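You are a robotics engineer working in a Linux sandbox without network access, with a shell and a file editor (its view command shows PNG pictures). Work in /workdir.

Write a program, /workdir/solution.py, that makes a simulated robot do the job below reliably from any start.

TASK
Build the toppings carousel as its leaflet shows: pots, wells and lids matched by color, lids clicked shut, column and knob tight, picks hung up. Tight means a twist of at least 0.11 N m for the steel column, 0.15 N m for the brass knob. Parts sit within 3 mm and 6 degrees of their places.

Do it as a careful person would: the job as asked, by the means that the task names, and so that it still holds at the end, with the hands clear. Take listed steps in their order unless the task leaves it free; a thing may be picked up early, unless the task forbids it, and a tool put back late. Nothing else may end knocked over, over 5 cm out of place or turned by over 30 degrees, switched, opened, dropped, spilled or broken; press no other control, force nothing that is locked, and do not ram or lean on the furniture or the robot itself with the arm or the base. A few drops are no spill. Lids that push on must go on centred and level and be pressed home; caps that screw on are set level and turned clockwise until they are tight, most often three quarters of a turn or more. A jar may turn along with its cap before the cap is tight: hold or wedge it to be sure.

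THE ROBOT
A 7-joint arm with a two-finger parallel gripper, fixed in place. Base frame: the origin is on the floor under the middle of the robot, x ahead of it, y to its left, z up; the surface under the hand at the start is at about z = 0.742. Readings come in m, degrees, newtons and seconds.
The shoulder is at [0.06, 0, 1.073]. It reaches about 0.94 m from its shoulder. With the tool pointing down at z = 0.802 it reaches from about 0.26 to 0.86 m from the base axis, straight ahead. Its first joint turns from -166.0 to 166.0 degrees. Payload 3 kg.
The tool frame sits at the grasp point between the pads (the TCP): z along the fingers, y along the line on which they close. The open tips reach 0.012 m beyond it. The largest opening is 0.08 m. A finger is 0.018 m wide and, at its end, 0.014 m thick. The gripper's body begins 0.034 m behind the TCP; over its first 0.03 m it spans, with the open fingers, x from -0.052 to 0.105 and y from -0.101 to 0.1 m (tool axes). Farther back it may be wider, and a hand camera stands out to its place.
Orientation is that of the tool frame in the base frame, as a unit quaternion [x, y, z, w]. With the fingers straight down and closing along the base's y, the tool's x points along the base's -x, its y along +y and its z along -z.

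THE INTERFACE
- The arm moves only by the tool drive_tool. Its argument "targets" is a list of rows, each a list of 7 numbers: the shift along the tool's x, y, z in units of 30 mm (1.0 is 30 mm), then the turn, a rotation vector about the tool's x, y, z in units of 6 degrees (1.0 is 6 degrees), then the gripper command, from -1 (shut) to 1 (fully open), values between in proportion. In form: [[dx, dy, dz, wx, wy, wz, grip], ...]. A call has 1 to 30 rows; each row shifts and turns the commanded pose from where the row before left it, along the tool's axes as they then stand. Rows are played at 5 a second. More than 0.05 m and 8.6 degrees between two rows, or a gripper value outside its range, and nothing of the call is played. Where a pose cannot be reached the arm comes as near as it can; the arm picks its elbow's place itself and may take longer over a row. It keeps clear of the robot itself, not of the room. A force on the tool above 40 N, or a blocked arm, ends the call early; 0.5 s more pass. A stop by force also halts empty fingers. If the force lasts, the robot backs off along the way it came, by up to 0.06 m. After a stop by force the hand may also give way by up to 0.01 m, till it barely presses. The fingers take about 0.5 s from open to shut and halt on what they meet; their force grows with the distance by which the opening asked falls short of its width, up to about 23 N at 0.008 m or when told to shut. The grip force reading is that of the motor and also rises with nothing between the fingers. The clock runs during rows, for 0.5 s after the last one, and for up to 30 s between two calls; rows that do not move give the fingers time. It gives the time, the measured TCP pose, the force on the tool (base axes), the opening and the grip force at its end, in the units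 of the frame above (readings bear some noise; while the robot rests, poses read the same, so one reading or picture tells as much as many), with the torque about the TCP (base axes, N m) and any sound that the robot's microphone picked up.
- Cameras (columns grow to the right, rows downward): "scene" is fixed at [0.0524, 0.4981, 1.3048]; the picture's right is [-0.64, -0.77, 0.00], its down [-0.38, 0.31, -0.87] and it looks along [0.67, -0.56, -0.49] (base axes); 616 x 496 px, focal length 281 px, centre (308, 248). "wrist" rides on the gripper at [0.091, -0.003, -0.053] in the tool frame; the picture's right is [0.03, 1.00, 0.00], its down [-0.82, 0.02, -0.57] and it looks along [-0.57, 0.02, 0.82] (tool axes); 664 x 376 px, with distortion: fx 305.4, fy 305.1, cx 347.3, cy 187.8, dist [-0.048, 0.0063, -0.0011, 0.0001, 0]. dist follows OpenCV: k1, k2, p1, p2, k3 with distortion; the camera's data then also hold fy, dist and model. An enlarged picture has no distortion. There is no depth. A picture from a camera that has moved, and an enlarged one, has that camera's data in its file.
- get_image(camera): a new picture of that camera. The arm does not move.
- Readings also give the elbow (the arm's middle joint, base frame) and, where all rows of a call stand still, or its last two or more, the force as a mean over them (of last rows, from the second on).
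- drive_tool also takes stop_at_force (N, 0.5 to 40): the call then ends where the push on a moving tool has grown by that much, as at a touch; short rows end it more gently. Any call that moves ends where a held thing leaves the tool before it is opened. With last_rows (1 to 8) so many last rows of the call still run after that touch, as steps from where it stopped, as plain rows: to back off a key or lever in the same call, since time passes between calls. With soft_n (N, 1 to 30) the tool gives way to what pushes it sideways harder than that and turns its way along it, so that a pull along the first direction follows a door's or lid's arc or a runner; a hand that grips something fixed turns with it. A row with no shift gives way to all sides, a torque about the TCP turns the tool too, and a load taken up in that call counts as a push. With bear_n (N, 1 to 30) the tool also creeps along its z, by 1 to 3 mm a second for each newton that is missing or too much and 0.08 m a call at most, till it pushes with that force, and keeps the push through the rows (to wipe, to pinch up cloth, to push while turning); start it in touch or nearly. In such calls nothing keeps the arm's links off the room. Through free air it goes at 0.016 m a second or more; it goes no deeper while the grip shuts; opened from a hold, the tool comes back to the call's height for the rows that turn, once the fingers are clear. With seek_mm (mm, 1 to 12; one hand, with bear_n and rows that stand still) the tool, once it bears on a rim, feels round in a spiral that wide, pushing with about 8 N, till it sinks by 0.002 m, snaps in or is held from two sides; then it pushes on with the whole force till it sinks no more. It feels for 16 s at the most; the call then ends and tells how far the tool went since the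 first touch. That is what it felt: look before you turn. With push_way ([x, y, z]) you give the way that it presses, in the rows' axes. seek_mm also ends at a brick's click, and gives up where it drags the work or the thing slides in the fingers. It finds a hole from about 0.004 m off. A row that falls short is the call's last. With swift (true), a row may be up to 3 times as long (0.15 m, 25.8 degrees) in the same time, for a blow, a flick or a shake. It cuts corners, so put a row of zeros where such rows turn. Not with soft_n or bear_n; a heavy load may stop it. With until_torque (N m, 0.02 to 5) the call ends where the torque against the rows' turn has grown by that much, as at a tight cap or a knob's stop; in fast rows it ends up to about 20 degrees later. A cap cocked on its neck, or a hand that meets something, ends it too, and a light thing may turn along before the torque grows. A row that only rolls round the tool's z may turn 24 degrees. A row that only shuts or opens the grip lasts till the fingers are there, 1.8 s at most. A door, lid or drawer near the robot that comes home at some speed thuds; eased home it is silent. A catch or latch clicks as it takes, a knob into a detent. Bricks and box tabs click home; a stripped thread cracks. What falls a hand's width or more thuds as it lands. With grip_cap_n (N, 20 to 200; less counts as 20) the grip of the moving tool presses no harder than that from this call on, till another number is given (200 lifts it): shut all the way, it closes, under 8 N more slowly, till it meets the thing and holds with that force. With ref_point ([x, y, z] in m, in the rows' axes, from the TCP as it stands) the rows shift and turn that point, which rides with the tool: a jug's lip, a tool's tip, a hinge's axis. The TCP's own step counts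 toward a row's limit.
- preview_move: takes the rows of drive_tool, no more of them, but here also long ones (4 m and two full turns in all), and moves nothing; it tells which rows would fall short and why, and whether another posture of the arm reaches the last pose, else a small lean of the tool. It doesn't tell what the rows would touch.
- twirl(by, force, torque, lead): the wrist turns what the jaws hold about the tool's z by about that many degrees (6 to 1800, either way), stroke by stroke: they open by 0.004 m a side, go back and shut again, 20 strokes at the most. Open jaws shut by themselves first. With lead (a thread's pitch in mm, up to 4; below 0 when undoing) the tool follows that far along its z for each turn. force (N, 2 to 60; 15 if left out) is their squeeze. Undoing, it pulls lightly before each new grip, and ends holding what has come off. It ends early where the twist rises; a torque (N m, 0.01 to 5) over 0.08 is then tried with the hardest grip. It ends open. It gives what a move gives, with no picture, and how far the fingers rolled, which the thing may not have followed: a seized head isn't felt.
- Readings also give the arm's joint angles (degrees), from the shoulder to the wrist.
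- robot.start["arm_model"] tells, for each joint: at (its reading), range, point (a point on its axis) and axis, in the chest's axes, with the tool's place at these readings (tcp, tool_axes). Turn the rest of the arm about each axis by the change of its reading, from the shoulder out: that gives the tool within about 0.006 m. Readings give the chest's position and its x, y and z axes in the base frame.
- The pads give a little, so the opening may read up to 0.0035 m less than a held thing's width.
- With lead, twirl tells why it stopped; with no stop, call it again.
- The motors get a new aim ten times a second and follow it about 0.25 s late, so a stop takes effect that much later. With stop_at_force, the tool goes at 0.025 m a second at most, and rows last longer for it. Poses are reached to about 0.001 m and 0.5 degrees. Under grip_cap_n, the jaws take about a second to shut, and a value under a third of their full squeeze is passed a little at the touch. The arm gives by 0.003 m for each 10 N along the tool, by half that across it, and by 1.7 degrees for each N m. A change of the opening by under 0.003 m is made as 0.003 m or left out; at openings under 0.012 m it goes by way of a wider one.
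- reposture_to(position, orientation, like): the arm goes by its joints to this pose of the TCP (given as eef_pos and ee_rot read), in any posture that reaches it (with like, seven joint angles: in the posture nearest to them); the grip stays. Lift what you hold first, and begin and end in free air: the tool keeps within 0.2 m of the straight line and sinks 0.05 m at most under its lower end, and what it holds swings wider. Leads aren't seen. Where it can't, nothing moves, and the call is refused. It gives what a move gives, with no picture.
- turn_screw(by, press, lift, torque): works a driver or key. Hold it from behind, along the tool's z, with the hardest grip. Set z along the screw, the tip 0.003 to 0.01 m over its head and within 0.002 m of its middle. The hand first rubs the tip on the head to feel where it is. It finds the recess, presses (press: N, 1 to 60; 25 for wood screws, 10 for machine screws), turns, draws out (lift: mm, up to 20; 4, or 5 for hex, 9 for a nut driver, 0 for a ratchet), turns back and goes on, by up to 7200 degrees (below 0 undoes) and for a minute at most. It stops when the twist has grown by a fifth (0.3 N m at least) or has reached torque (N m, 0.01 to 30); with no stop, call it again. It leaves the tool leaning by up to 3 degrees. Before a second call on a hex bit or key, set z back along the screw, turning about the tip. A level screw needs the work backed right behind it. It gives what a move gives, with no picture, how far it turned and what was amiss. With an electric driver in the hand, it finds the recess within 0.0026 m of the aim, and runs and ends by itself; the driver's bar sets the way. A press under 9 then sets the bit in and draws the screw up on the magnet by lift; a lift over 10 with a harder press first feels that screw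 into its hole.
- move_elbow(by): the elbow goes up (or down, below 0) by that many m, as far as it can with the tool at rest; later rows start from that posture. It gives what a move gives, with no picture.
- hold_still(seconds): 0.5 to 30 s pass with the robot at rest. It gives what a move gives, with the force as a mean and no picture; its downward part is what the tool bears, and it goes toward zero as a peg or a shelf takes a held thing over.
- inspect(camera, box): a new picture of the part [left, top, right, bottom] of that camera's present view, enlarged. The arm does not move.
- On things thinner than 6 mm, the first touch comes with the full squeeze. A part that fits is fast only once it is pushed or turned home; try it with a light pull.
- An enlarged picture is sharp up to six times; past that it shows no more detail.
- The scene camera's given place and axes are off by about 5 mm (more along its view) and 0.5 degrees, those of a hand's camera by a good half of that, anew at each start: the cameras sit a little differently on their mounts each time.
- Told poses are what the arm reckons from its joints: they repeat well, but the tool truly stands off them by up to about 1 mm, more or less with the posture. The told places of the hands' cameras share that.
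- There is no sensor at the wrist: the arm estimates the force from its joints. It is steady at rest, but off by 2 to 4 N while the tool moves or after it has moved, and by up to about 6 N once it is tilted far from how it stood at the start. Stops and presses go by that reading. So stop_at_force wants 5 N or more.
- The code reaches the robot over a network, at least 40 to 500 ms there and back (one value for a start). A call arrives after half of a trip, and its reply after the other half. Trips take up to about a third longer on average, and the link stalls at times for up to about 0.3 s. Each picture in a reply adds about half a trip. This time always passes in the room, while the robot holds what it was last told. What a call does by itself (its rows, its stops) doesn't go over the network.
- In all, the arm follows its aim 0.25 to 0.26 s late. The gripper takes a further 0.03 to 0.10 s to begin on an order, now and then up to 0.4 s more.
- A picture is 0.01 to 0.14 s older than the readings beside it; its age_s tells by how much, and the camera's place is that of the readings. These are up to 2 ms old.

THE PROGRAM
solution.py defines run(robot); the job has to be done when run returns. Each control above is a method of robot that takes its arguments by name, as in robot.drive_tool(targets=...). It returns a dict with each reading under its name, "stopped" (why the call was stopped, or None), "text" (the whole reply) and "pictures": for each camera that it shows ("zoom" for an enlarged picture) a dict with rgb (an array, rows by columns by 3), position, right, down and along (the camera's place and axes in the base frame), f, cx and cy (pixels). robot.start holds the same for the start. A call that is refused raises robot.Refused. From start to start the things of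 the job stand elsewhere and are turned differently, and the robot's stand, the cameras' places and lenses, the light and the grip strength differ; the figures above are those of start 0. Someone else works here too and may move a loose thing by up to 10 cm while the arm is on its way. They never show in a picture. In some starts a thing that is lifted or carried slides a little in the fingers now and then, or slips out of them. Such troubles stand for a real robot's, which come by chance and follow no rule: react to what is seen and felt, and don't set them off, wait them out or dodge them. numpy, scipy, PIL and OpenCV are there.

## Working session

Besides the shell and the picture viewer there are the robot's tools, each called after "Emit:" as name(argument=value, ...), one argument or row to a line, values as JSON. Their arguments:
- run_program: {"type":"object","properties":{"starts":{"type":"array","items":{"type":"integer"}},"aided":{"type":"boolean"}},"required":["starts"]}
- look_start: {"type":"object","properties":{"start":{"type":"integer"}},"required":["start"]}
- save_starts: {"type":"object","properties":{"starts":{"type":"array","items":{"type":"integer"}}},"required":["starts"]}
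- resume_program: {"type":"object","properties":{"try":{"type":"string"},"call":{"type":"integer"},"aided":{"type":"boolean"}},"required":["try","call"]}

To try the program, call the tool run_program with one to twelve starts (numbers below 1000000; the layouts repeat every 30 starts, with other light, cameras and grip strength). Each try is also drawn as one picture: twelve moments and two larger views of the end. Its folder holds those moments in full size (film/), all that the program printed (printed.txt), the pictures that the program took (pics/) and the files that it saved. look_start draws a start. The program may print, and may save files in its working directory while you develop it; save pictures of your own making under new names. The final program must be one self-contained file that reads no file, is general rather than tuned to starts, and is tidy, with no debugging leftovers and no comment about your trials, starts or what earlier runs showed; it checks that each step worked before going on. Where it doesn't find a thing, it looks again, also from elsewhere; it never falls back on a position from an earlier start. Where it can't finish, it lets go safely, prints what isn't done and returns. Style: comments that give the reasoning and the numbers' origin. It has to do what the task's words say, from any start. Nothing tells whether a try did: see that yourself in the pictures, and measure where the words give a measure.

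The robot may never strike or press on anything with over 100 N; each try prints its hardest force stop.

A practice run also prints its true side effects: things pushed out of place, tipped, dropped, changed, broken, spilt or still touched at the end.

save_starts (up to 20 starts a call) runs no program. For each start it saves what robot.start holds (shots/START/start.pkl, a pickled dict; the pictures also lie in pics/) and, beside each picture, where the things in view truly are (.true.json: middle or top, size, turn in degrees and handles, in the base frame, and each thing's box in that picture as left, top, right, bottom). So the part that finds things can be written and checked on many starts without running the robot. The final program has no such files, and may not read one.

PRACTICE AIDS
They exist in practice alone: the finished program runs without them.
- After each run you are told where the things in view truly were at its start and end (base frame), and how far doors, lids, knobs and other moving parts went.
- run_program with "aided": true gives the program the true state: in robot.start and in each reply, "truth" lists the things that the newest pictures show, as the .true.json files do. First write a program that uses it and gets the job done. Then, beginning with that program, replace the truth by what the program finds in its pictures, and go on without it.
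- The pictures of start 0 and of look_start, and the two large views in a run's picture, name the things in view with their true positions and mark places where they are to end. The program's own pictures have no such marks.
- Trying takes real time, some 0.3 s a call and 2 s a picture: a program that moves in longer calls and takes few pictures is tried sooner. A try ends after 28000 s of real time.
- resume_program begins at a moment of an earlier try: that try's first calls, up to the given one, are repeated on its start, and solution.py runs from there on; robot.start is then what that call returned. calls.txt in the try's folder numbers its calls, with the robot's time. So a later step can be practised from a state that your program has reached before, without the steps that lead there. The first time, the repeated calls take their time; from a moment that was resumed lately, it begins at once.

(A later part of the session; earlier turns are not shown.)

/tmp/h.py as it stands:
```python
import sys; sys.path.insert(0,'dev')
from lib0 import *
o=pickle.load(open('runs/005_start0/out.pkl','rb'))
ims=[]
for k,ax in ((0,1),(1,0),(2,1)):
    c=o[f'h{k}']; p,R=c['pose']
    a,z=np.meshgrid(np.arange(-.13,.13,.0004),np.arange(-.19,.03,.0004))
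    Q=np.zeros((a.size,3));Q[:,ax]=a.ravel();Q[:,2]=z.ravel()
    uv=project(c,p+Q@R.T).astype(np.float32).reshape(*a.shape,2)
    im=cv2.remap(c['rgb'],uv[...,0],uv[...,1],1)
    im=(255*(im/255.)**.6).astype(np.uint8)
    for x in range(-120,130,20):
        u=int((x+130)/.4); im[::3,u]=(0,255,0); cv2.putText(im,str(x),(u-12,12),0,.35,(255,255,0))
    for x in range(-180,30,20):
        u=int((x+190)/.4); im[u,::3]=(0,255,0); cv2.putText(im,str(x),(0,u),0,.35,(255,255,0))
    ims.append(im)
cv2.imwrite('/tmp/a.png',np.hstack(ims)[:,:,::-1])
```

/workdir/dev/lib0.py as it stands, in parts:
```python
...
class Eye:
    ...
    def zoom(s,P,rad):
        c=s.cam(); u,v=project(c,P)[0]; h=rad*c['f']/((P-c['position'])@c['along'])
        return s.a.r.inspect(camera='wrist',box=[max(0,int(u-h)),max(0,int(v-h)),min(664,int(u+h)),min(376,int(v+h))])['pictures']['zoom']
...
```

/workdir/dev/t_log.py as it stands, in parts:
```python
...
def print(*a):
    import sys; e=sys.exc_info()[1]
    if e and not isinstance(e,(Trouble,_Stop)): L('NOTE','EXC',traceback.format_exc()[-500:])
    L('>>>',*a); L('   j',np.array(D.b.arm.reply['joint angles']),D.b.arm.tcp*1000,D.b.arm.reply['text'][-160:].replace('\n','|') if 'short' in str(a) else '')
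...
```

View /tmp/a0.png

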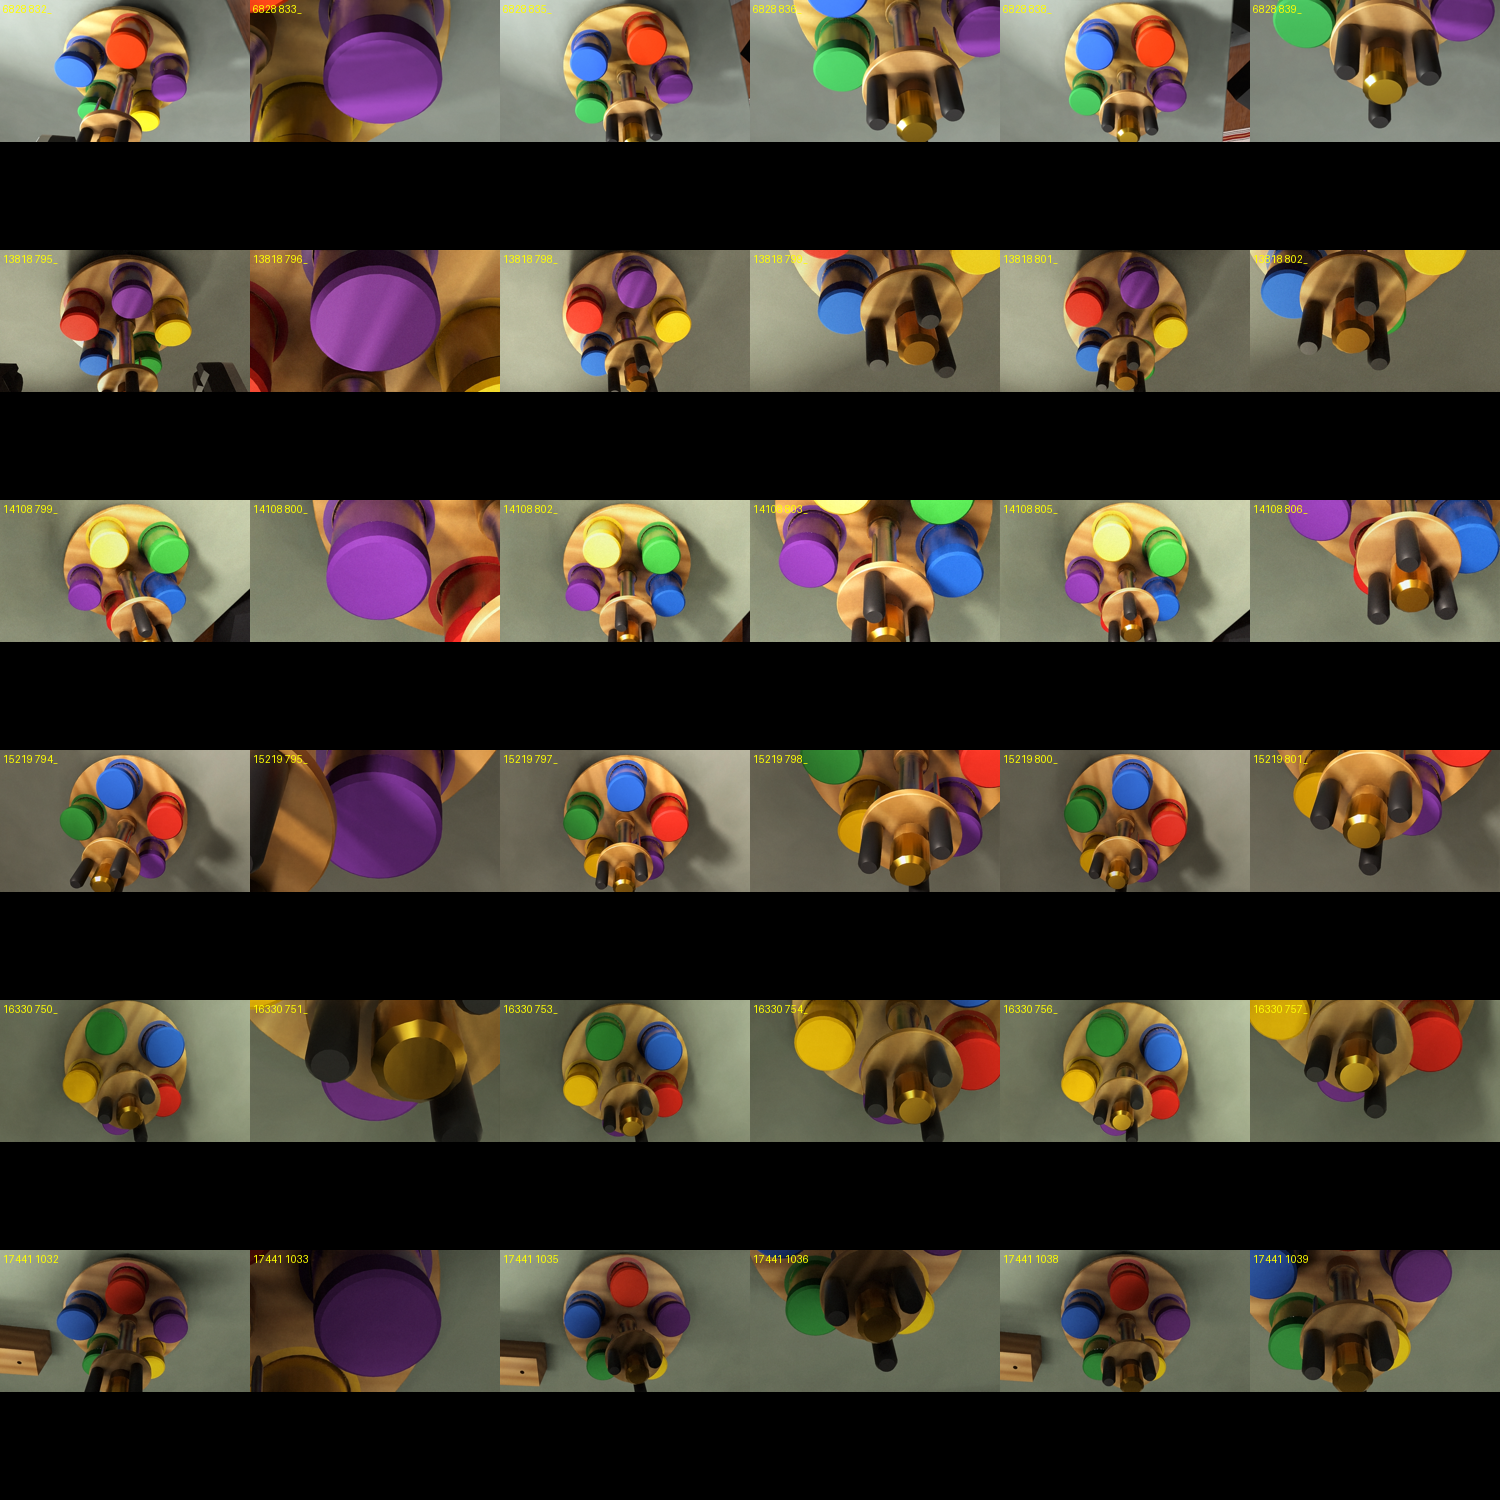

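View /tmp/a6.png

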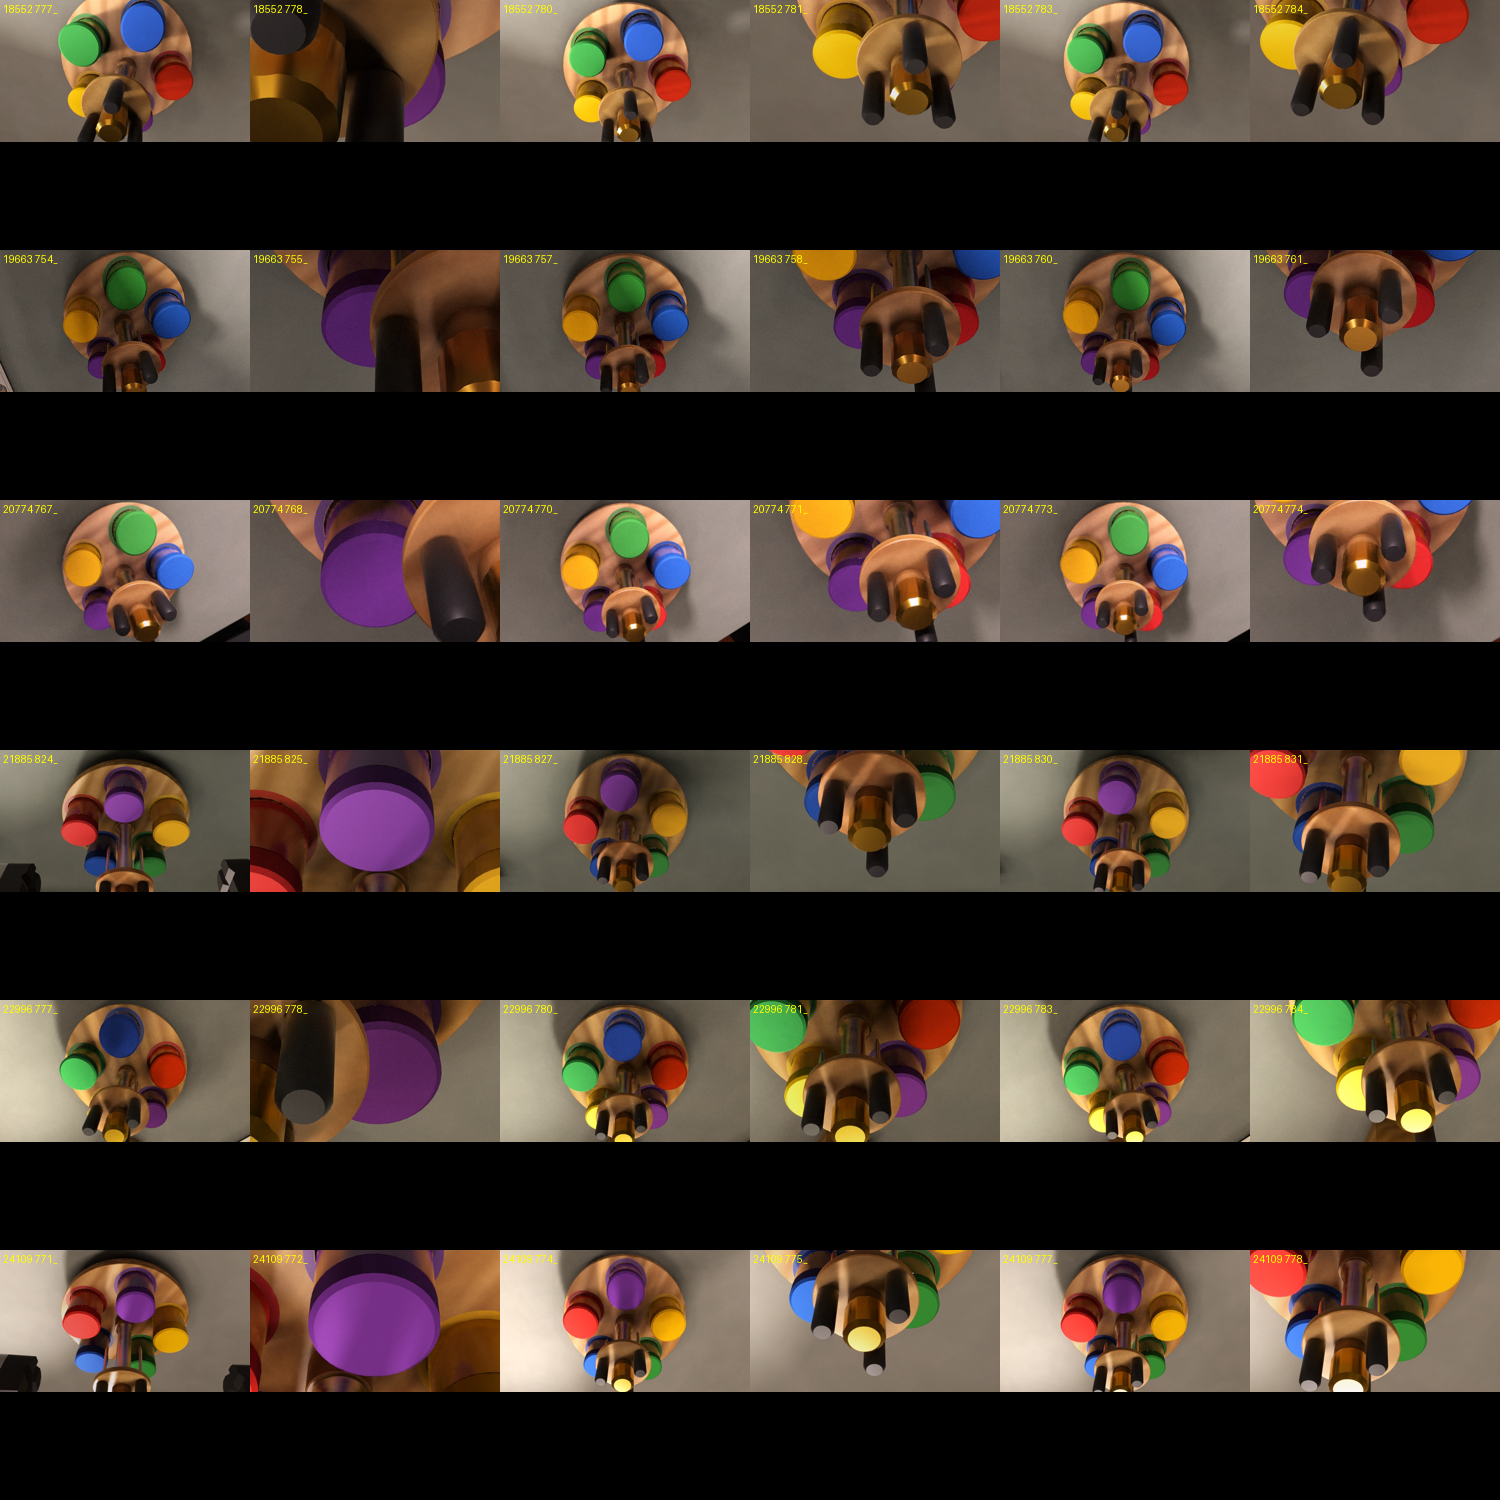

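```bash
cd /workdir && cat dev/sh.py; awk '{print $2,$4}' runs/047_start17441/calls.txt | awk '{b=int($1/50); c[b]=c[b] substr($2,1,1)} END{for(i=0;i<40;i++) print i*50, c[i]}'; cat runs/047_start17441/pics/700_zoom.json 2>/dev/null | head -c 600; grep -n "is stuck\|does not go in\|slipped out" solution.py
```

```text
import sys,pickle,glob
exec(open('/workdir/dev/h.py').read())
ims=[];nm=[]
for a in sys.argv[1:]:
    if '_' in a: V={v['n']:v for v in pickle.load(open(glob.glob(f'/workdir/runs/*{a}/views.pkl')[-1],'rb'))}; r=a; continue
    for n in (range(int(a.split('-')[0]),int(a.split('-')[-1])+1)):
        ims.append(cv2.imdecode(V[n]['over'],1)[...,::-1]); nm.append(f"{r[-4:]} {n} {V[n]['tag']}")
sheet(ims,4 if len(ims)>6 else 3,(400,227) if len(ims)>6 else (480,272),nm)
0 ddididididdidididdi
50 dididdidididididididi
100 ddiddiddiddiiddddiddddi
150 dddddiididdddiddiddidddddi
200 ddiddiddiddddddiddiddiddidd
250 dddiddddiddiddiddddididdddd
300 diidididdiddiiddddiddddiddddd
350 ddddiddddidd
400 tddddddddd
450 ddtdddddddd
500 ddddddddddiidididdiddiiddddi
550 ddddidddddiididdddiddiddiidd
600 ddiddidddddiididdddiddiddiid
650 dddididddddiididdddiddiddiiddd
700 dididdddddiididddiddidddii
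750 ddddididddddiiddiddiddiddii
800 ddddidddiddiddddiddddddddddddddd
850 diididdiddiddiiddddiddddiddddd
900 ddddddddiidididdiddiididid
950 didddddddddddddddiididdddid
1000 didddiiddddididdddddddddddd
1050 ddddiididdiddiddiiddddiddddi
1100 ddiddddddddddidddddddidddddddidddddi
1150 dddddddiddddiddddddddddiddddddddidd
1200 ddiddddddddidddddddddidddddddiddddd
1250 ddidddddddidddddddidddddidddddiddddddd
1300 diddididddddiidididdiddiid
1350 dddidddidddddddddddddddiididddd
1400 iddiddiiddddiddddidddddiidid
1450 dddiddiddiiddddiddddidddiddddd
1500 ddididd
1550 tddddddddddd
1600 
1650 tddddddddddddiidididdidd
1700 iiddddidddidddddddiididdiddi
1750 ddiiddddiddiddiddddiddddddddd
1800 ddiididdddiddiddiiddddiddddiddi
1850 dddddddidddddddddddiidiidiidii
1900 diidiidiidiidiidddr
1950 
1052:            raise Trouble("it slipped out of the fingers")
1412:        self.drive(stuck and f"the {name} is stuck")
1804:        raise Trouble(f"the {name} does not go in")
1894:        """Lifts the hand from wherever it was stopped. A part that is stuck is let go, as
```

```bash
cd /workdir && sed -n 1280,1640p solution.py
```

```text
def tips_depth(lean):
    """How high over a floor the TCP has to stay: the pads' lowest edge, and the arm's error."""
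    return TIP * np.cos(np.radians(lean)) + 9 * MM * abs(np.sin(np.radians(lean))) + 1.3 * MM


class Hands(Bench):
    """Takes parts up, sets them down, and stands them up again after a fall."""

    def __init__(self, robot):
        super().__init__(robot)
        self.held = None        # name of the part in the fingers
        self.bumps = Counter()  # name: how often in a row the hand met something at that part

    @property
    def carousel(self):
        return replace(self.parts["base"], kind="carousel")

    def opening_for(self, body, spare=0.014):
        return min(2 * GRIPS[body.kind][0] * MM * self.scale + spare, WIDEST)

    @staticmethod
    def grasp_pose(body, yaw, lean):
        """The tool's pose that holds a body: as deep as the fingertips may go."""
        _, height, floor = GRIPS[body.kind]
        if body.kind == "column" and body.fallen:  # nearer its middle, or its weight swings it
            height = 60
        if body.kind == "pot" and body.tilt > 135:  # nearer its bottom, or that meets the palm
            height = 18
        axes, contact = attitude(yaw, lean), body.up(height)
        lowest = body.span[0] if body.fallen else body.up(floor)[2]
        short = max(lowest + tips_depth(lean) - contact[2], 0) / np.cos(np.radians(lean))
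        return contact - short * axes[:, 2], axes

    def choose_grasp(self, body, obstacles, enough=AMPLE):
        """(merit, yaw, lean) with which to take a part: the handiest lean that is good `enough`.

        Over a fallen part the hand leans toward the top end, which leaves it most swing to
        stand it up, and with the camera uppermost, which then sees the part from the side.
        """
        yaws = bearing(body.foot) + np.arange(0, 360, 12)
        choices = [(yaws, lean)
                   for lean in (LEANS.get(body.kind, 0), 12, 22, 0, -12, -22, 30, -30, -40)]
        if body.fallen:  # the jaws may come a little askew, as they set it square
            shy = 80 * (body.kind == "pick")  # with the camera below, its point would not show
            costs = sorted((less + abs(skew) + shy * (turn > 0), turn + skew, lean)
                           for skew in ((0, 9, -9, 18, -18) if body.lies else [0])
                           for less in range(0, 85, 4)
                           for turn, lean in ((0, less - 52), (180, 32 - less)))
            choices = [([angle_of(body.axis) + turn] if body.lies else yaws, lean)
                       for _, turn, lean in costs]
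        offers = []
        for yaws, lean in choices:
            offers += [(self.merit(obstacles, *self.grasp_pose(body, yaw, lean),
                                   self.opening_for(body)), yaw, lean) for yaw in yaws]
            if max(offers)[0] > enough:
                break
        return max(offers)

    def remeasure(self, name):
        """Looks at a part again. Gives how far it is from where it was thought to be."""
        before = self.parts[name]
        body = self.sight(name, before)
        if body is None:
            self.lose(name)
            raise Trouble(f"the {name} is not where it was")
        self.parts[name] = body
        if body.kind in ("lid", "knob") and abs(body.axis[2]) > 0.9:  # from afar, ends look alike
            view, others = self.last_view, self.others(name)
            reverse = located(view, body.swung(turned(180 * body.axes[:, 0]), body.middle),
                              others, 5 * MM)
            odds = 0.05 * body.axis[2]  # the open end has fainter edges
            if view.support(reverse, others) + odds > max(view.support(body, others), 0.6):
                self.parts[name] = reverse
                raise Trouble(f"the {name} lies the other way up")
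        return apart(body.middle, before.middle)

    def grip(self, name, yaw, lean):
        """Shuts the fingers on a part. It is measured at each stage, as someone may move it."""
        arm, body = self.arm, self.parts[name]
        tcp, axes = self.grasp_pose(body, yaw, lean)
        clear = body.span[1] - tcp[2] + TIP + 0.008  # the fingertips just over its top
        arm.opening = self.opening_for(body)
        self.travel(tcp + UP * (clear + 0.04), axes)
        self.remeasure(name)
        if body.lies:
            yaw += angle_of(self.parts[name].axis) - angle_of(body.axis)
        tcp, axes = self.grasp_pose(self.parts[name], yaw, lean)
        self.drive(arm.settle(tcp + UP * clear, axes))
        if self.remeasure(name) > (8 if body.fallen else 3) * MM:
            raise Trouble(f"the {name} moved")
        tcp, axes = self.grasp_pose(self.parts[name], yaw, lean)
        if arm.feel(tcp, axes, 5 * MM) > 3 * MM:
            self.bumps[name] += 1
            raise Trouble("the hand met something")
        self.bumps[name] = 0
        arm.jaws(0)
        if not self.spans(body):
            arm.jaws(self.opening_for(body))
            raise Trouble(f"the fingers missed the {name}")

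    def spans(self, body):
        """Whether the opening is that of this part; the pads give by up to 3.5 mm."""
        return abs(self.arm.width + MM - self.opening_for(body, 0)) < 3.5 * MM

    def take(self, name):
        """Grips a part, notes how it sits in the fingers, and lifts it. After a bump it tries
        the roomiest grip."""
        arm = self.arm
        merit, yaw, lean = self.choose_grasp(self.parts[name], self.obstacles(name),
                                             1.0 if self.bumps[name] else AMPLE)
        if merit < SCANT or self.bumps[name] > 1 and self.choose_hold(name):
            self.bumps[name] = 0
            raise Unreachable(f"no way to the {name}")
        if arm.askew > 45:
            self.park(bearing(self.parts[name].foot), yaw)
        self.grip(name, yaw, lean)
        body = self.parts.pop(name)
        load = body.in_frame(arm.tcp, arm.axes)
        # The jaws have centred it and set it square to them.
        square = Rotation.align_vectors([load.axis * [1, 0, 1]], [load.axis])[0].as_matrix()
        load = load.swung(square, load.pivot).shifted(-load.pivot * [0, 1, 0])
        # It still rests where it was, so its height is known; the sharp outlines of ring and
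        # hanger tell it better yet. Its size as this picture shows it is kept for later ones.
        view = arm.view(body.middle, body.bulk + 0.006, from_hand=True)
        if body.kind in ("ring", "hanger"):
            load = fit([view], load, shift=(1, 0.3, 0.6), size=0.002)
        load = fit([view], load, shift=(1, 0.3, 0.1), size=0.01)
        self.held, self.load = name, replace(load, kind=kind_of(name))
        lift = 0.056 * self.scale if body.kind == "handle" else 0.012  # a pick leaves its block
        stuck = arm.feel(arm.aim[0] + UP * lift, pace=5 * MM, force=12) > 5 * MM
        self.drive(stuck and f"the {name} is stuck")

    def check_load(self, pushed=False):
        """Measures the held part, which may have slid in the fingers. Tells whether it has."""
        arm, load = self.arm, self.load
        view = arm.view(arm.tcp + arm.axes @ load.middle, load.bulk + 0.008, from_hand=True)
        others = [body.in_frame(arm.tcp, arm.axes) for body in self.others()]
        self.load = slid(view, load, others, pushed)
        return self.load is not load

    @property
    def slant(self):
        """The angle between the held part's axis and the tool's."""
        return 180 - self.load.tilt

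    def carrying(self, foot, yaw, tilt=0.0):
        """The tool's pose that brings the held part's foot there, with its axis at that tilt."""
        lean = np.degrees(np.arctan2(-self.load.axis[0], -self.load.axis[2]))  # holds it upright
        axes = attitude(yaw, lean - np.copysign(tilt, lean + 10))
        sunk = (self.load.skin - self.load.foot) @ axes[2]  # a tilted part rests on its rim
        return foot - axes @ self.load.foot - UP * sunk.min(), axes

    def choose_yaw(self, poses_at, opening, obstacles, step=6):
        """(merit, yaw) for the yaw at which the worst of poses_at(yaw) is best."""
        return max((min(self.merit(obstacles, *pose, opening) for pose in poses_at(yaw)), yaw)
                   for yaw in range(0, 360, step))

    def release(self):
        """Lets go and draws the fingers off upwards."""
        arm = self.arm
        body = replace(self.load.from_frame(arm.tcp, arm.axes), scale=self.scale)
        self.parts[self.held], self.held, self.load = body, None, None
        arm.jaws(self.opening_for(body, LOOSE))
        self.drive(arm.move(at_height(arm.aim[0], body.span[1] + TIP + 0.015), pace=0.01))

    def roominess(self, radius, *skipped):
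        """For each cell of the plan, how well a part of that radius would lie there: on bare
        table, in easy reach and out of the carousel's way. Beyond 45 mm, room counts little."""
        taken = ~self.top | (self.heights > 0.012)
        for body in (self.carousel, *self.others(*skipped)):
            taken |= distances(body.middle) < (body.bulk if body.fallen else body.radius)
        room = CELL * (ndimage.distance_transform_edt(~taken)
                       - ndimage.distance_transform_edt(taken)) - radius
        return np.minimum(room, 0.04 + room / 9) - 3 * (abs(OUT - 0.57) - 0.14).clip(0)

    def settled(self, tcp, axes):
        """How the held part comes to rest when it is let go from this pose of the tool."""
        body = replace(self.load.from_frame(tcp, axes), scale=self.scale)
        rest = min([0, *FALLEN.get(body.kind, ())], key=lambda rest: abs(rest - body.tilt))
        sway = turned(turn_of(righting(body.axis)) * (1 - rest / max(body.tilt, 1)))
        return body.swung(sway, body.middle).resting(self.table)

    def choose_rest(self):
        """Spot, yaw and tilt at which to let the held part go: upright, or so nearly that it
        rights itself, if the hand can swing that far; else on its side. A pick can only lie.
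        With foresight, the next grip has room beside the built carousel, and can lean enough."""
        def poses_at(yaw):
            yield self.carrying(spot, yaw, tilt)
            body = self.settled(*self.carrying(spot, yaw, tilt))
            if foresight and body.lies:
                yield self.grasp_pose(body, angle_of(body.axis), -48)
            elif foresight:
                yield self.grasp_pose(body, yaw, LEANS.get(body.kind, 0))

        load, spots = self.load, []
        tilts = (88, 70, 50) if load.kind == "pick" else (0, 6, 12, 90, 92, 94, 98, 106, 180)
        worth = self.roominess(load.radius + 0.07 * (self.slant > 45)) - distances(self.arm.tcp) / 6
        for _ in range(5):
            spots.append(PLAN.reshape(-1, 3)[worth.argmax()] + UP * self.table)
            worth[distances(spots[-1]) < 0.08] = -np.inf
        for foresight in (True, False):
            obstacles = np.vstack([self.obstacles(), *[self.carousel.skin] * foresight])
            for tilt, spot in product(tilts, spots):
                merit, yaw = self.choose_yaw(poses_at, self.opening_for(load), obstacles, 12)
                if merit > 2 * AMPLE * foresight:
                    return spot, yaw, tilt
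        raise Trouble(f"no room to put the {self.held} down")

    def put_down(self):
        """Sets the held part on a free spot of the table, by touch."""
        arm, name = self.arm, self.held
        spot, yaw, tilt = self.choose_rest()
        self.travel(*self.carrying(spot + UP * 0.02, yaw, tilt))
        self.check_load()
        self.drive(arm.move(*self.carrying(spot + UP * 0.008, yaw, tilt)))
        arm.feel(*self.carrying(spot - UP * 0.002, yaw, tilt), force=6)
        body = self.settled(arm.tcp, arm.axes)
        # A lid on its edge would tip back onto its heavy top. Pressed on with about 7 N and drawn
        # along the table, it trips the other way, and its middle sinks by 5 mm.
        trips = body.kind == "lid" and body.lies
        if trips:
            arm.move(arm.aim[0] - UP * 2 * MM)
            arm.feel(arm.aim[0] - heading(angle_of(body.axis)) * 0.03 - UP * 5 * MM, force=20)
        self.release()
        self.parts[name] = body
        if trips:
            self.lose(name)

    # ---- parts that no grip gets at

    @staticmethod
    def holds(body, way):
        """(fingertips' place, yaw, opening) for each hold by which a part can be drawn that way:
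        shut fingers in a well or behind the part, or a pinch on one that lies."""
        ahead, floor = heading(way), max(body.span[0], body.span[1] - 0.03)
        if body.kind == "turntable":
            wells = sorted((body.mark(k, 6.3) for k in range(5)), key=apart)[:2]
            return [(well + ahead * 5 * MM, yaw, 0) for well in wells
                    for yaw in bearing(well) + np.array([0, 180, -30, 30, -90, 90])]
        skin = body.skin - body.middle
        back = (skin @ ahead)[abs(skin @ heading(way + 90)) < 0.018].min() - 0.013
        holds = [(at_height(body.middle + ahead * back, floor), way + turn, 0) for turn in (0, 180)]
        if abs(body.tilt - 90) < 10:
            pinches = [(body.middle, 90, body.height)]
            if body.height > 0.06:
                pinches = [(body.foot + share * body.height * body.axis, 0, 2 * body.radius)
                           for share in (0.45, 0.92)]
            holds[:0] = [(at_height(place, floor), angle_of(body.axis) + turn + side, width + 0.014)
                         for place, turn, width in pinches for side in (0, 180)]
        return holds

    def hold_pose(self, body, way, number, lean):
        place, yaw, opening = self.holds(body, way)[number]
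        axes = attitude(yaw, lean)
        return at_height(place - TIP * axes[:, 2], place[2] + tips_depth(lean)), axes, opening

    def choose_hold(self, name, *without):
        """(way, number of the hold, lean) to draw a part to a roomier place; None if none does."""
        body, obstacles = self.parts[name], self.obstacles(name, *without)
        if body.span[0] > self.table + 0.01:  # in its block, or on the carousel
            return None
        worth, nearest = self.roominess(body.radius, name, *without), KDTree(obstacles).query

        def worth_of(shift):
            return worth.flat[distances(body.middle + shift).argmin()]

        for way in sorted(range(0, 360, 20), key=lambda way: -worth_of(heading(way) * PULL)):
            shifts = np.linspace(0, heading(way) * PULL, 5)
            gaps = [nearest(body.skin + shift)[0].min() for shift in shifts]
            if worth_of(shifts[-1]) > worth_of(0) and min(gaps[1:]) > min(gaps[0], 6 * MM):
                for lean, number in product((0, 12, -12, 22, -22, 30, -30, -38, -45),
                                            range(len(self.holds(body, way)))):
                    tcp, axes, opening = self.hold_pose(body, way, number, lean)
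                    if all(self.merit(obstacles, tcp + shift, axes, opening) > 0
                           for shift in shifts[::2]):
                        return way, number, lean
        return None

    def draw_out(self, name):
        """Draws a part along the table, into the open or within reach."""
        arm, choice = self.arm, self.choose_hold(name)
        if not choice:
            self.lose(name)
            raise Trouble(f"no way to the {name}")
        tcp, axes, opening = self.hold_pose(self.parts[name], *choice)
        over = UP * (self.parts[name].span[1] - tcp[2] + 0.025)
        arm.jaws(opening)
        self.park(bearing(tcp), yaw_of(axes))
        self.travel(tcp + over + UP * 0.03, axes)
        if self.remeasure(name) > 8 * MM:
            raise Trouble(f"the {name} moved")
        tcp, axes, _ = self.hold_pose(self.parts[name], *choice)
        self.drive(arm.settle(tcp + over, axes))
        self.lose(name)
        if arm.feel(tcp, axes, 3 * MM) < 3 * MM:
            arm.jaws(0)
            arm.feel(tcp + heading(choice[0]) * PULL + UP * MM, axes, 3 * MM, force=12)
            arm.jaws(opening)
        self.drive(arm.move(arm.aim[0] + over, axes, 0.01))


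# ---------------------------------------------------------------- the job

class Builder(Hands):
    """Puts the parts together."""

    def __init__(self, robot):
        super().__init__(robot)
        self.slots = {}     # name: number of its well or hole
        self.seated = None  # the part that is in its place, but not yet fast or checked
        self.doubts = []    # what could not be confirmed

    # ---- the carousel as it stands

    def home(self, name):
        """Where a part belongs, as the part that bears it now stands."""
        bearer, height = self.parts[bearer_of(name)], SEATS[kind_of(name)].height
        foot = bearer.mark(self.slots[name], height) if name in self.slots else bearer.up(height)
        return Body(kind_of(name), foot, np.eye(3), self.scale)

    def track(self, name, reach=0.012):
        """Measures a built part, and lets the others follow it. Tells whether it was seen."""
        body = self.sight(name, self.parts[name], reach)
        if body:
            self.parts[name] = body
        if body and body.kind != "pot":
            self.parts["base"] = replace(self.parts["base"], foot=at_height(body.foot, self.table))
            for rider in self.built[1:]:
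                self.parts[rider] = replace(self.parts[rider], foot=self.home(rider).foot)
        return body is not None

    def find_carousel(self, point, yaw=0.0, upset=False):
        """Faces a point of the carousel and measures its place; it may have been pushed."""
        name = "turntable" if "turntable" in self.built else "base"
        offset = point - self.parts[name].foot
        for side in (None, 0, -90, 90):
            if side is not None:
                self.face(self.parts[name].middle, 0.38, side)
                self.track(name, 0.12)
            self.face(self.parts[name].foot + offset, 0.26, yaw)
            if self.track(name):
                if name == "turntable" and (upset or side is not None):  # it may have spun
                    self.read_wells()
                    self.track(name)
                return
        raise Trouble("the carousel is not to be seen")

    def read_wells(self):
        """Tells the wells apart by the coloured rings round them."""
        view, turntable = self.last_view, self.parts["turntable"]
        ring = np.array([heading(angle) for angle in range(0, 360, 10)]) * 24.7 * MM * self.scale
        votes = np.array([[view.read(view.painted[colour], turntable.mark(k, 13.8) + ring).mean()
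                           for k in range(5)] for colour in HUES])
        self.slots.update(zip(POTS, linear_sum_assignment(-votes)[1]))

    def sits_right(self, name, slack=4 * MM):
        """Looks whether a part is in its place, from a second side if need be. A screwed part
        may be off in height by `slack`."""
        self.arm.opening = WIDEST
```

```bash
cd /workdir && sed -n 1640,1960p solution.py
```

```text
        self.arm.opening = WIDEST
        yaw = np.clip(wrapped(yaw_of(self.arm.axes) - bearing(self.arm.tcp), 45), -80, 170)
        for side in (yaw, yaw - np.copysign(90, yaw - 45)):
            self.find_carousel(self.home(name).middle, side)
            home = self.home(name)
            body = self.sight(name, replace(home, kind=home.kind.replace("pick", "handle")),
                              0.006, least=0.55)
            if body and name in TWISTS:  # on a stud, what seems a shift is height
                ray = body.middle - self.last_view.eye
                level = at_height(ray, 0)
                body = body.shifted(ray * ((home.foot - body.foot) @ level) / (ray @ level))
            if (body and apart(body.foot, home.foot) < 3 * MM  # task text
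                    and abs(body.foot - home.foot)[2] < slack):
                self.parts[name] = replace(body, kind=home.kind)
                return True
        return False

    # ---- fetching

    def clear_ground(self):
        """Moves aside the parts that the carousel would cover or put out of the hand's reach."""
        carousel = self.carousel
        for name in ORDER[2:-3]:
            body = self.parts.get(name)
            if body is None:
                continue
            obstacles = np.vstack([carousel.skin, self.obstacles(*ORDER[:ORDER.index(name) + 1])])
            if (apart(body.foot, carousel.foot) < carousel.radius + body.radius + 0.015
                    or self.choose_grasp(body, obstacles)[0] < AMPLE):
                self.make_way(name, self.can_grip)
                self.move_aside(name)

    def can_grip(self, name, *without):
        return self.choose_grasp(self.parts[name], self.obstacles(name, *without))[0] > 0

    def make_way(self, name, works):
        """Moves aside those loose neighbours without which something `works` for a part."""
        middle = self.parts[name].middle
        loose = [other for other in ORDER[:-3]
                 if other in self.parts and other not in (name, *self.built)]
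        loose = sorted(loose, key=lambda other: apart(self.parts[other].middle, middle))[:4]
        if not works(name) and works(name, *loose):
            for other in loose[::-1]:
                if works(name, *set(loose) - {other}):
                    loose.remove(other)
            for other in loose:
                self.move_aside(other)

    def move_aside(self, name):
        with suppress(Unreachable):  # it may come free once others have gone
            self.take(name)
            self.put_down()

    def choose_way_in(self, name):
        """(merit, yaw, height at which to let go) for bringing the held part to its place.
        A pick takes whichever free hole leaves most room, and may be let go early."""
        seat, opening = SEATS[kind_of(name)], self.opening_for(self.load, LOOSE)
        choices = [(self.slots.get(name), seat.short)]
        if name in PICKS:
            free = set(range(3)) - {self.slots[pick] for pick in PICKS if pick in self.built}
            choices = [(hole, short) for short in (0, 10, 20) for hole in free]
        offers, rolls = [], (0, 30, 60, 91) if name in TWISTS else [0]  # to start a thread
        for slot, short in choices:
            if name in PICKS:
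                self.slots[name] = slot
            foot = self.home(name).up(short)
            best = self.choose_yaw(lambda yaw: [self.carrying(foot, yaw - roll) for roll in rolls],
                                   opening, self.obstacles())
            offers.append((*best, short, slot))
            if max(offers)[0] > AMPLE:
                break
        merit, yaw, short, slot = max(offers)
        if name in PICKS:
            self.slots[name] = slot
        return merit, yaw, short

    def fetch(self, name):
        """Takes a part, and takes it anew till it is held so that it can go into its place."""
        for enough in (MM, MM, SCANT, SCANT, SCANT):
            if not self.held:
                if name not in self.parts:
                    self.seek(name)
                self.make_way(name, self.can_grip)
                try:
                    self.take(name)
                except Unreachable:
                    self.make_way(name, self.choose_hold)
                    self.draw_out(name)
                    continue
            # A thread is started by rolling the wrist, so it has to lie on the tool's axis.
            if name in PICKS or self.slant < (4 if name in TWISTS else 45):
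                best = abs(self.slant - LEANS.get(kind_of(name), 0)) < 2  # no grip would do better
                if self.choose_way_in(name)[0] > (SCANT if best or name in PICKS else enough):
                    return
            self.put_down()
        raise Trouble(f"no room to bring the {name} to its place")

    # ---- fitting

    def missing(self, name):
        """How far the held part still is over its place, in mm of the outlines."""
        foot = self.arm.tcp + self.arm.axes @ self.load.foot
        return self.home(name).local(foot)[2] / MM

    def line_up(self, name):
        """Brings the held part just over the mouth of its place. Its bearer is measured from
        this very posture of the arm, so that the arm's own error drops out."""
        _, yaw, short = self.choose_way_in(name)
        mouth = SEATS[kind_of(name)].mouth
        tilt = max(self.slant - 42, 0)  # leaning further, the camera would look past the bearer
        self.travel(*self.carrying(self.home(name).up(mouth + 45), yaw, tilt))
        # The turntable fills the camera's view; its base was measured just before.
        if name != "turntable" and not self.track(bearer_of(name)):
            raise Trouble(f"the {bearer_of(name)} is not where it was")
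        self.check_load()
        for gap in (15, 5, 5):
            self.drive(self.arm.settle(*self.carrying(self.home(name).up(mouth + gap), yaw)))
            if not self.check_load() and gap < 10:
                break
        return yaw, short

    def thread_catches(self, foot, yaw):
        """Gives the held part a quarter turn on its stud, and tries it with a light pull:
        a loose part would follow the hand by more than half the way."""
        arm = self.arm
        foot = at_height(foot, (arm.tcp + arm.axes @ self.load.foot)[2] - 0.7 * MM)
        self.drive(arm.follow([self.carrying(foot, yaw - turn) for turn in range(0, 92, 7)], 0.01))
        before = arm.tcp
        self.drive(arm.move(before + UP * 3 * MM, pace=MM))  # 10 N at most, as the arm gives
        caught = arm.tcp[2] - before[2] < 1.3 * MM
        arm.feel(before - UP * 2 * MM)
        return caught

    def insert(self, name):
        """Lowers the held part into its place by touch. Where it meets a rim it taps round in
        growing circles; rubbing round would swing it in the fingers."""
        arm, seat = self.arm, SEATS[kind_of(name)]
        yaw, short = self.line_up(name)
        hovers = short >= 10  # it is let go before it lands
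        centre, taps, lowest = np.zeros(3), list(TAPS), seat.mouth
        while taps:
            aside = centre + turned(UP * yaw) @ taps.pop(0)
            home = self.home(name).shifted(aside)
            if aside.any():
                rise = max(self.missing(name), 0 if seat.slides else seat.mouth) + 2
                self.drive(arm.move(arm.aim[0] + UP * (rise - self.missing(name)) * MM))
                self.drive(arm.settle(*self.carrying(home.up(rise), yaw)))
            arm.feel(*self.carrying(home.up(short if hovers else short - 7), yaw))
            self.drive()
            if not -2.5 < self.missing(name) - short < (0.5 if name in LIDS else 2.5):
                self.check_load(pushed=True)
            left, body = self.missing(name), self.load.from_frame(arm.tcp, arm.axes)
            if left < short - 5 and not hovers:
                raise Trouble(f"the {name} met no seat")
            if name in TWISTS:
                if left < short + 3 and self.thread_catches(home.foot, yaw):
                    return
            elif name in LIDS and body.tilt > 5:  # cocked: its high side rests on the pot's rim
                centre, taps = aside - heading(angle_of(body.axis)) * 1.5 * MM, TAPS[:len(taps)]
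                continue
            elif left < short + 2.5 or (left < seat.slides and len(taps) < len(TAPS) - 2):
                return
            if left < lowest - 3:
                centre, taps, lowest = aside, list(TAPS[1:]), left
        raise Trouble(f"the {name} does not go in")

    def click_shut(self, name):
        """Presses the lid's middle with the shut fingers, by steps of 5 N, till it clicks.
        The stiffest lid takes about 25 N (task text)."""
        arm = self.arm
        top = self.home(name).up(13) + UP * TIP
        _, yaw = self.choose_yaw(lambda yaw: [(top + UP * 0.01, attitude(yaw))], 0,
                                 self.obstacles())
        arm.jaws(0)
        self.travel(top + UP * 0.01, attitude(yaw))
        arm.feel(top - UP * 0.005)
        # A lid that stands high is cocked, and pressing would not mend that.
        for _ in range(12 * (arm.tcp[2] < top[2] + 4 * MM)):
            if "snap" in arm.heard or arm.reply["wrist_force"][2] > 32:
                break
            arm.move(arm.aim[0] - UP * 1.5 * MM, pace=MM)
        self.drive(arm.move(top + UP * 0.02))
        if "snap" not in arm.heard:
            self.seated = None
            self.lose(name)
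            raise Trouble(f"the {name} did not click")

    def borne_twist(self, body):
        """Turns on with the full grip. Gives the twist that the part bore: the drop of the
        reading as the jaws open. It is read at once, since the pads creep."""
        arm = self.arm
        arm.jaws(0)
        self.drive(arm.roll(8))
        loaded = arm.reply["torque"][2]
        arm.jaws(self.opening_for(body, LOOSE))
        return loaded - arm.reply["torque"][2]

    def screw_tight(self, name):
        """Screws a started part down till it has borne clearly more than the twist asked. That
        has to show three times, as the friction of the wrist can feign it once."""
        arm, body, asked = self.arm, self.parts[name], TWISTS[name]
        stroke = range(0, 131, 26)  # of twirl
        _, yaw = self.choose_yaw(lambda yaw: [self.grasp_pose(body, yaw - a, 0) for a in stroke],
                                 self.opening_for(body), self.obstacles(name), 15)
        self.grip(name, yaw, 0)
        borne = [0.0] * 3
        for _ in range(7):
            before = arm.tcp
            stopped = arm.note(self.robot.twirl(by=360 if borne[-2] > asked / 2 else 1080, force=30,
                                                torque=asked + 0.05, lead=PITCH))
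            self.parts[name] = self.parts[name].shifted(UP * (arm.tcp - before)[2])
            arm.jaws(self.opening_for(body, LOOSE))
            if "hold nothing" in stopped:
                raise Trouble(f"the fingers lost the {name}")
            if arm.joints[6] > -20:  # back from the wrist's stop, along the last stroke
                self.drive(arm.roll(-100))
            # A weak grip slips before twirl stops, so near the seat the twist is measured anyway.
            if self.home(name).local(self.parts[name].foot)[2] < (5 if stopped else 3.5) * MM:
                twists = []
                while len(twists) < 3 or len(twists) < 10 and np.mean(twists) > 0.03:
                    twists.append(self.borne_twist(body))
                    borne = sorted(borne + twists[-1:])
                    if borne[-3] > 1.15 * asked:
                        return
        if borne[-3] < 0.75 * asked:
            raise Trouble(f"the {name} does not get tight")
        if borne[-3] < asked:
            self.doubts.append(f"the {name} bore only {borne[-3]:.2f} N m")

    def mount(self, name):
        """One step of the leaflet. After a mishap it goes on from where things stand."""
        if self.seated != name:
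            if name == "turntable":
                self.clear_ground()
            self.fetch(name)
            self.arm.heard = ""
            self.insert(name)
            self.seated = name
            self.release()
        if kind_of(name) == "lid" and "snap" not in self.arm.heard:
            self.click_shut(name)
        if name in TWISTS:
            self.screw_tight(name)
        if not self.sits_right(name):
            self.lose(name)
            raise Trouble(f"the {name} does not sit right")
        if name == "turntable":
            self.read_wells()
        self.built.append(name)
        self.seated = None

    # ---- mishaps

    def back_off(self):
        """Lifts the hand from wherever it was stopped. A part that is stuck is let go, as
        pulling harder would lift the carousel."""
        arm = self.arm
        arm.stay(3)
        if self.load and arm.width < 3 * MM:
            self.last_at[self.held], self.held, self.load = arm.tcp, None, None
        if arm.tcp[2] < self.table + 0.25:
            goal = arm.chain.within_reach(arm.aim[0] + UP * 0.06, arm.axes)
            stuck = arm.feel(goal, pace=5 * MM, force=10) > 0.01 and "force" in arm.stopped
            if stuck and self.load:
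                self.release()

    def recover(self, name, attempt):
        """Frees the hand, and finds out how everything stands."""
        self.back_off()
        if self.load and (self.held not in PICKS or attempt > 2):  # for a fresh grip
            self.check_load(pushed=True)
            self.put_down()
        self.find_carousel(self.parts["base"].middle, upset=True)
        view = self.last_view
        for pot, lid in zip(POTS, LIDS):  # a falling part may knock a pot out of its well
            if (pot in self.built and lid in self.parts and not self.held
                    and apart(self.parts[lid].foot, self.parts[pot].foot) > 0.04
                    and view.support(self.parts[pot], self.others(pot)) < 0.3
                    and not self.sits_right(pot)):
                self.built.remove(pot)
                self.lose(pot)
        if not self.held and name not in self.parts:
            near = apart(self.last_at[name], self.parts["base"].foot) < 0.1
            there = (near and (name not in PICKS or name in self.slots)
                     and self.sits_right(name, slack=10 * MM))
            # What has fallen into its place is put in anew, but for the ring, which is too deep.
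            self.seated = name if there and name in (self.seated, "ring") else None
        for part in ORDER:
            if part not in self.parts and not self.held:
                self.seek(part)

    # ---- the whole

    @property
    def left(self):
        return [name for name in ORDER if name not in self.built]

    def build(self):
        """Takes the leaflet's steps in their order, each anew until it has worked."""
        mishaps, upset, name = Counter(), False, "search"
        while self.left:
            try:
                if name == "search":
                    self.take_stock(out=(0.45, 0.36, 0.6)[mishaps[name] % 3])
                elif upset:
                    self.recover(name, mishaps[name])
                upset, name = False, self.left[0]
                self.mount(name)
            except (Trouble, self.robot.Refused) as trouble:
                print(f"Mishap: {trouble}.")
                upset = True
                mishaps[name] += 1
                if mishaps[name] == TRIES:
                    raise Trouble(f"the {name} failed {TRIES} times") from None
        # Later steps may have upset what only stands or hangs. A lid tells for its pot too.
        self.doubts += [f"the {name} is not seen in its place"
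                        for name in LIDS + PICKS[:-1] if not self.sits_right(name)]

    def stand_clear(self):
        """Ends with empty fingers, high over the table."""
        self.back_off()
```

```bash
cd /workdir && cat > dev/tm.py <<'E'
import sys,glob,os,json
from PIL import Image, ImageDraw
d=glob.glob('runs/*%s'%sys.argv[1])[-1]; t0,t1=float(sys.argv[2]),float(sys.argv[3])
ins=[l.split() for l in open(d+'/calls.txt') if 'inspect' in l]
ps=sorted(glob.glob(d+'/pics/*zoom.png'),key=lambda p:int(os.path.basename(p).split('_')[0]))
print(len(ins),len(ps))
sel=[(l,p) for l,p in zip(ins[::-1],ps[::-1]) if t0<=float(l[1])<=t1][::-1]
N=5;W,H=320,182
M=Image.new('RGB',(N*W,(len(sel)+N-1)//N*H))
for i,(l,p) in enumerate(sel):
    im=Image.open(p).convert('RGB'); im.thumbnail((W,H)); x,y=i%N*W,i//N*H
    M.paste(im,(x,y)); ImageDraw.Draw(M).text((x+3,y+3),f'{l[0]} {l[1]}s',fill=(255,255,0))
M.save('/tmp/a.png')
E
python3 dev/tm.py 047_start17441 1060 1400
```

```text
249 249
```

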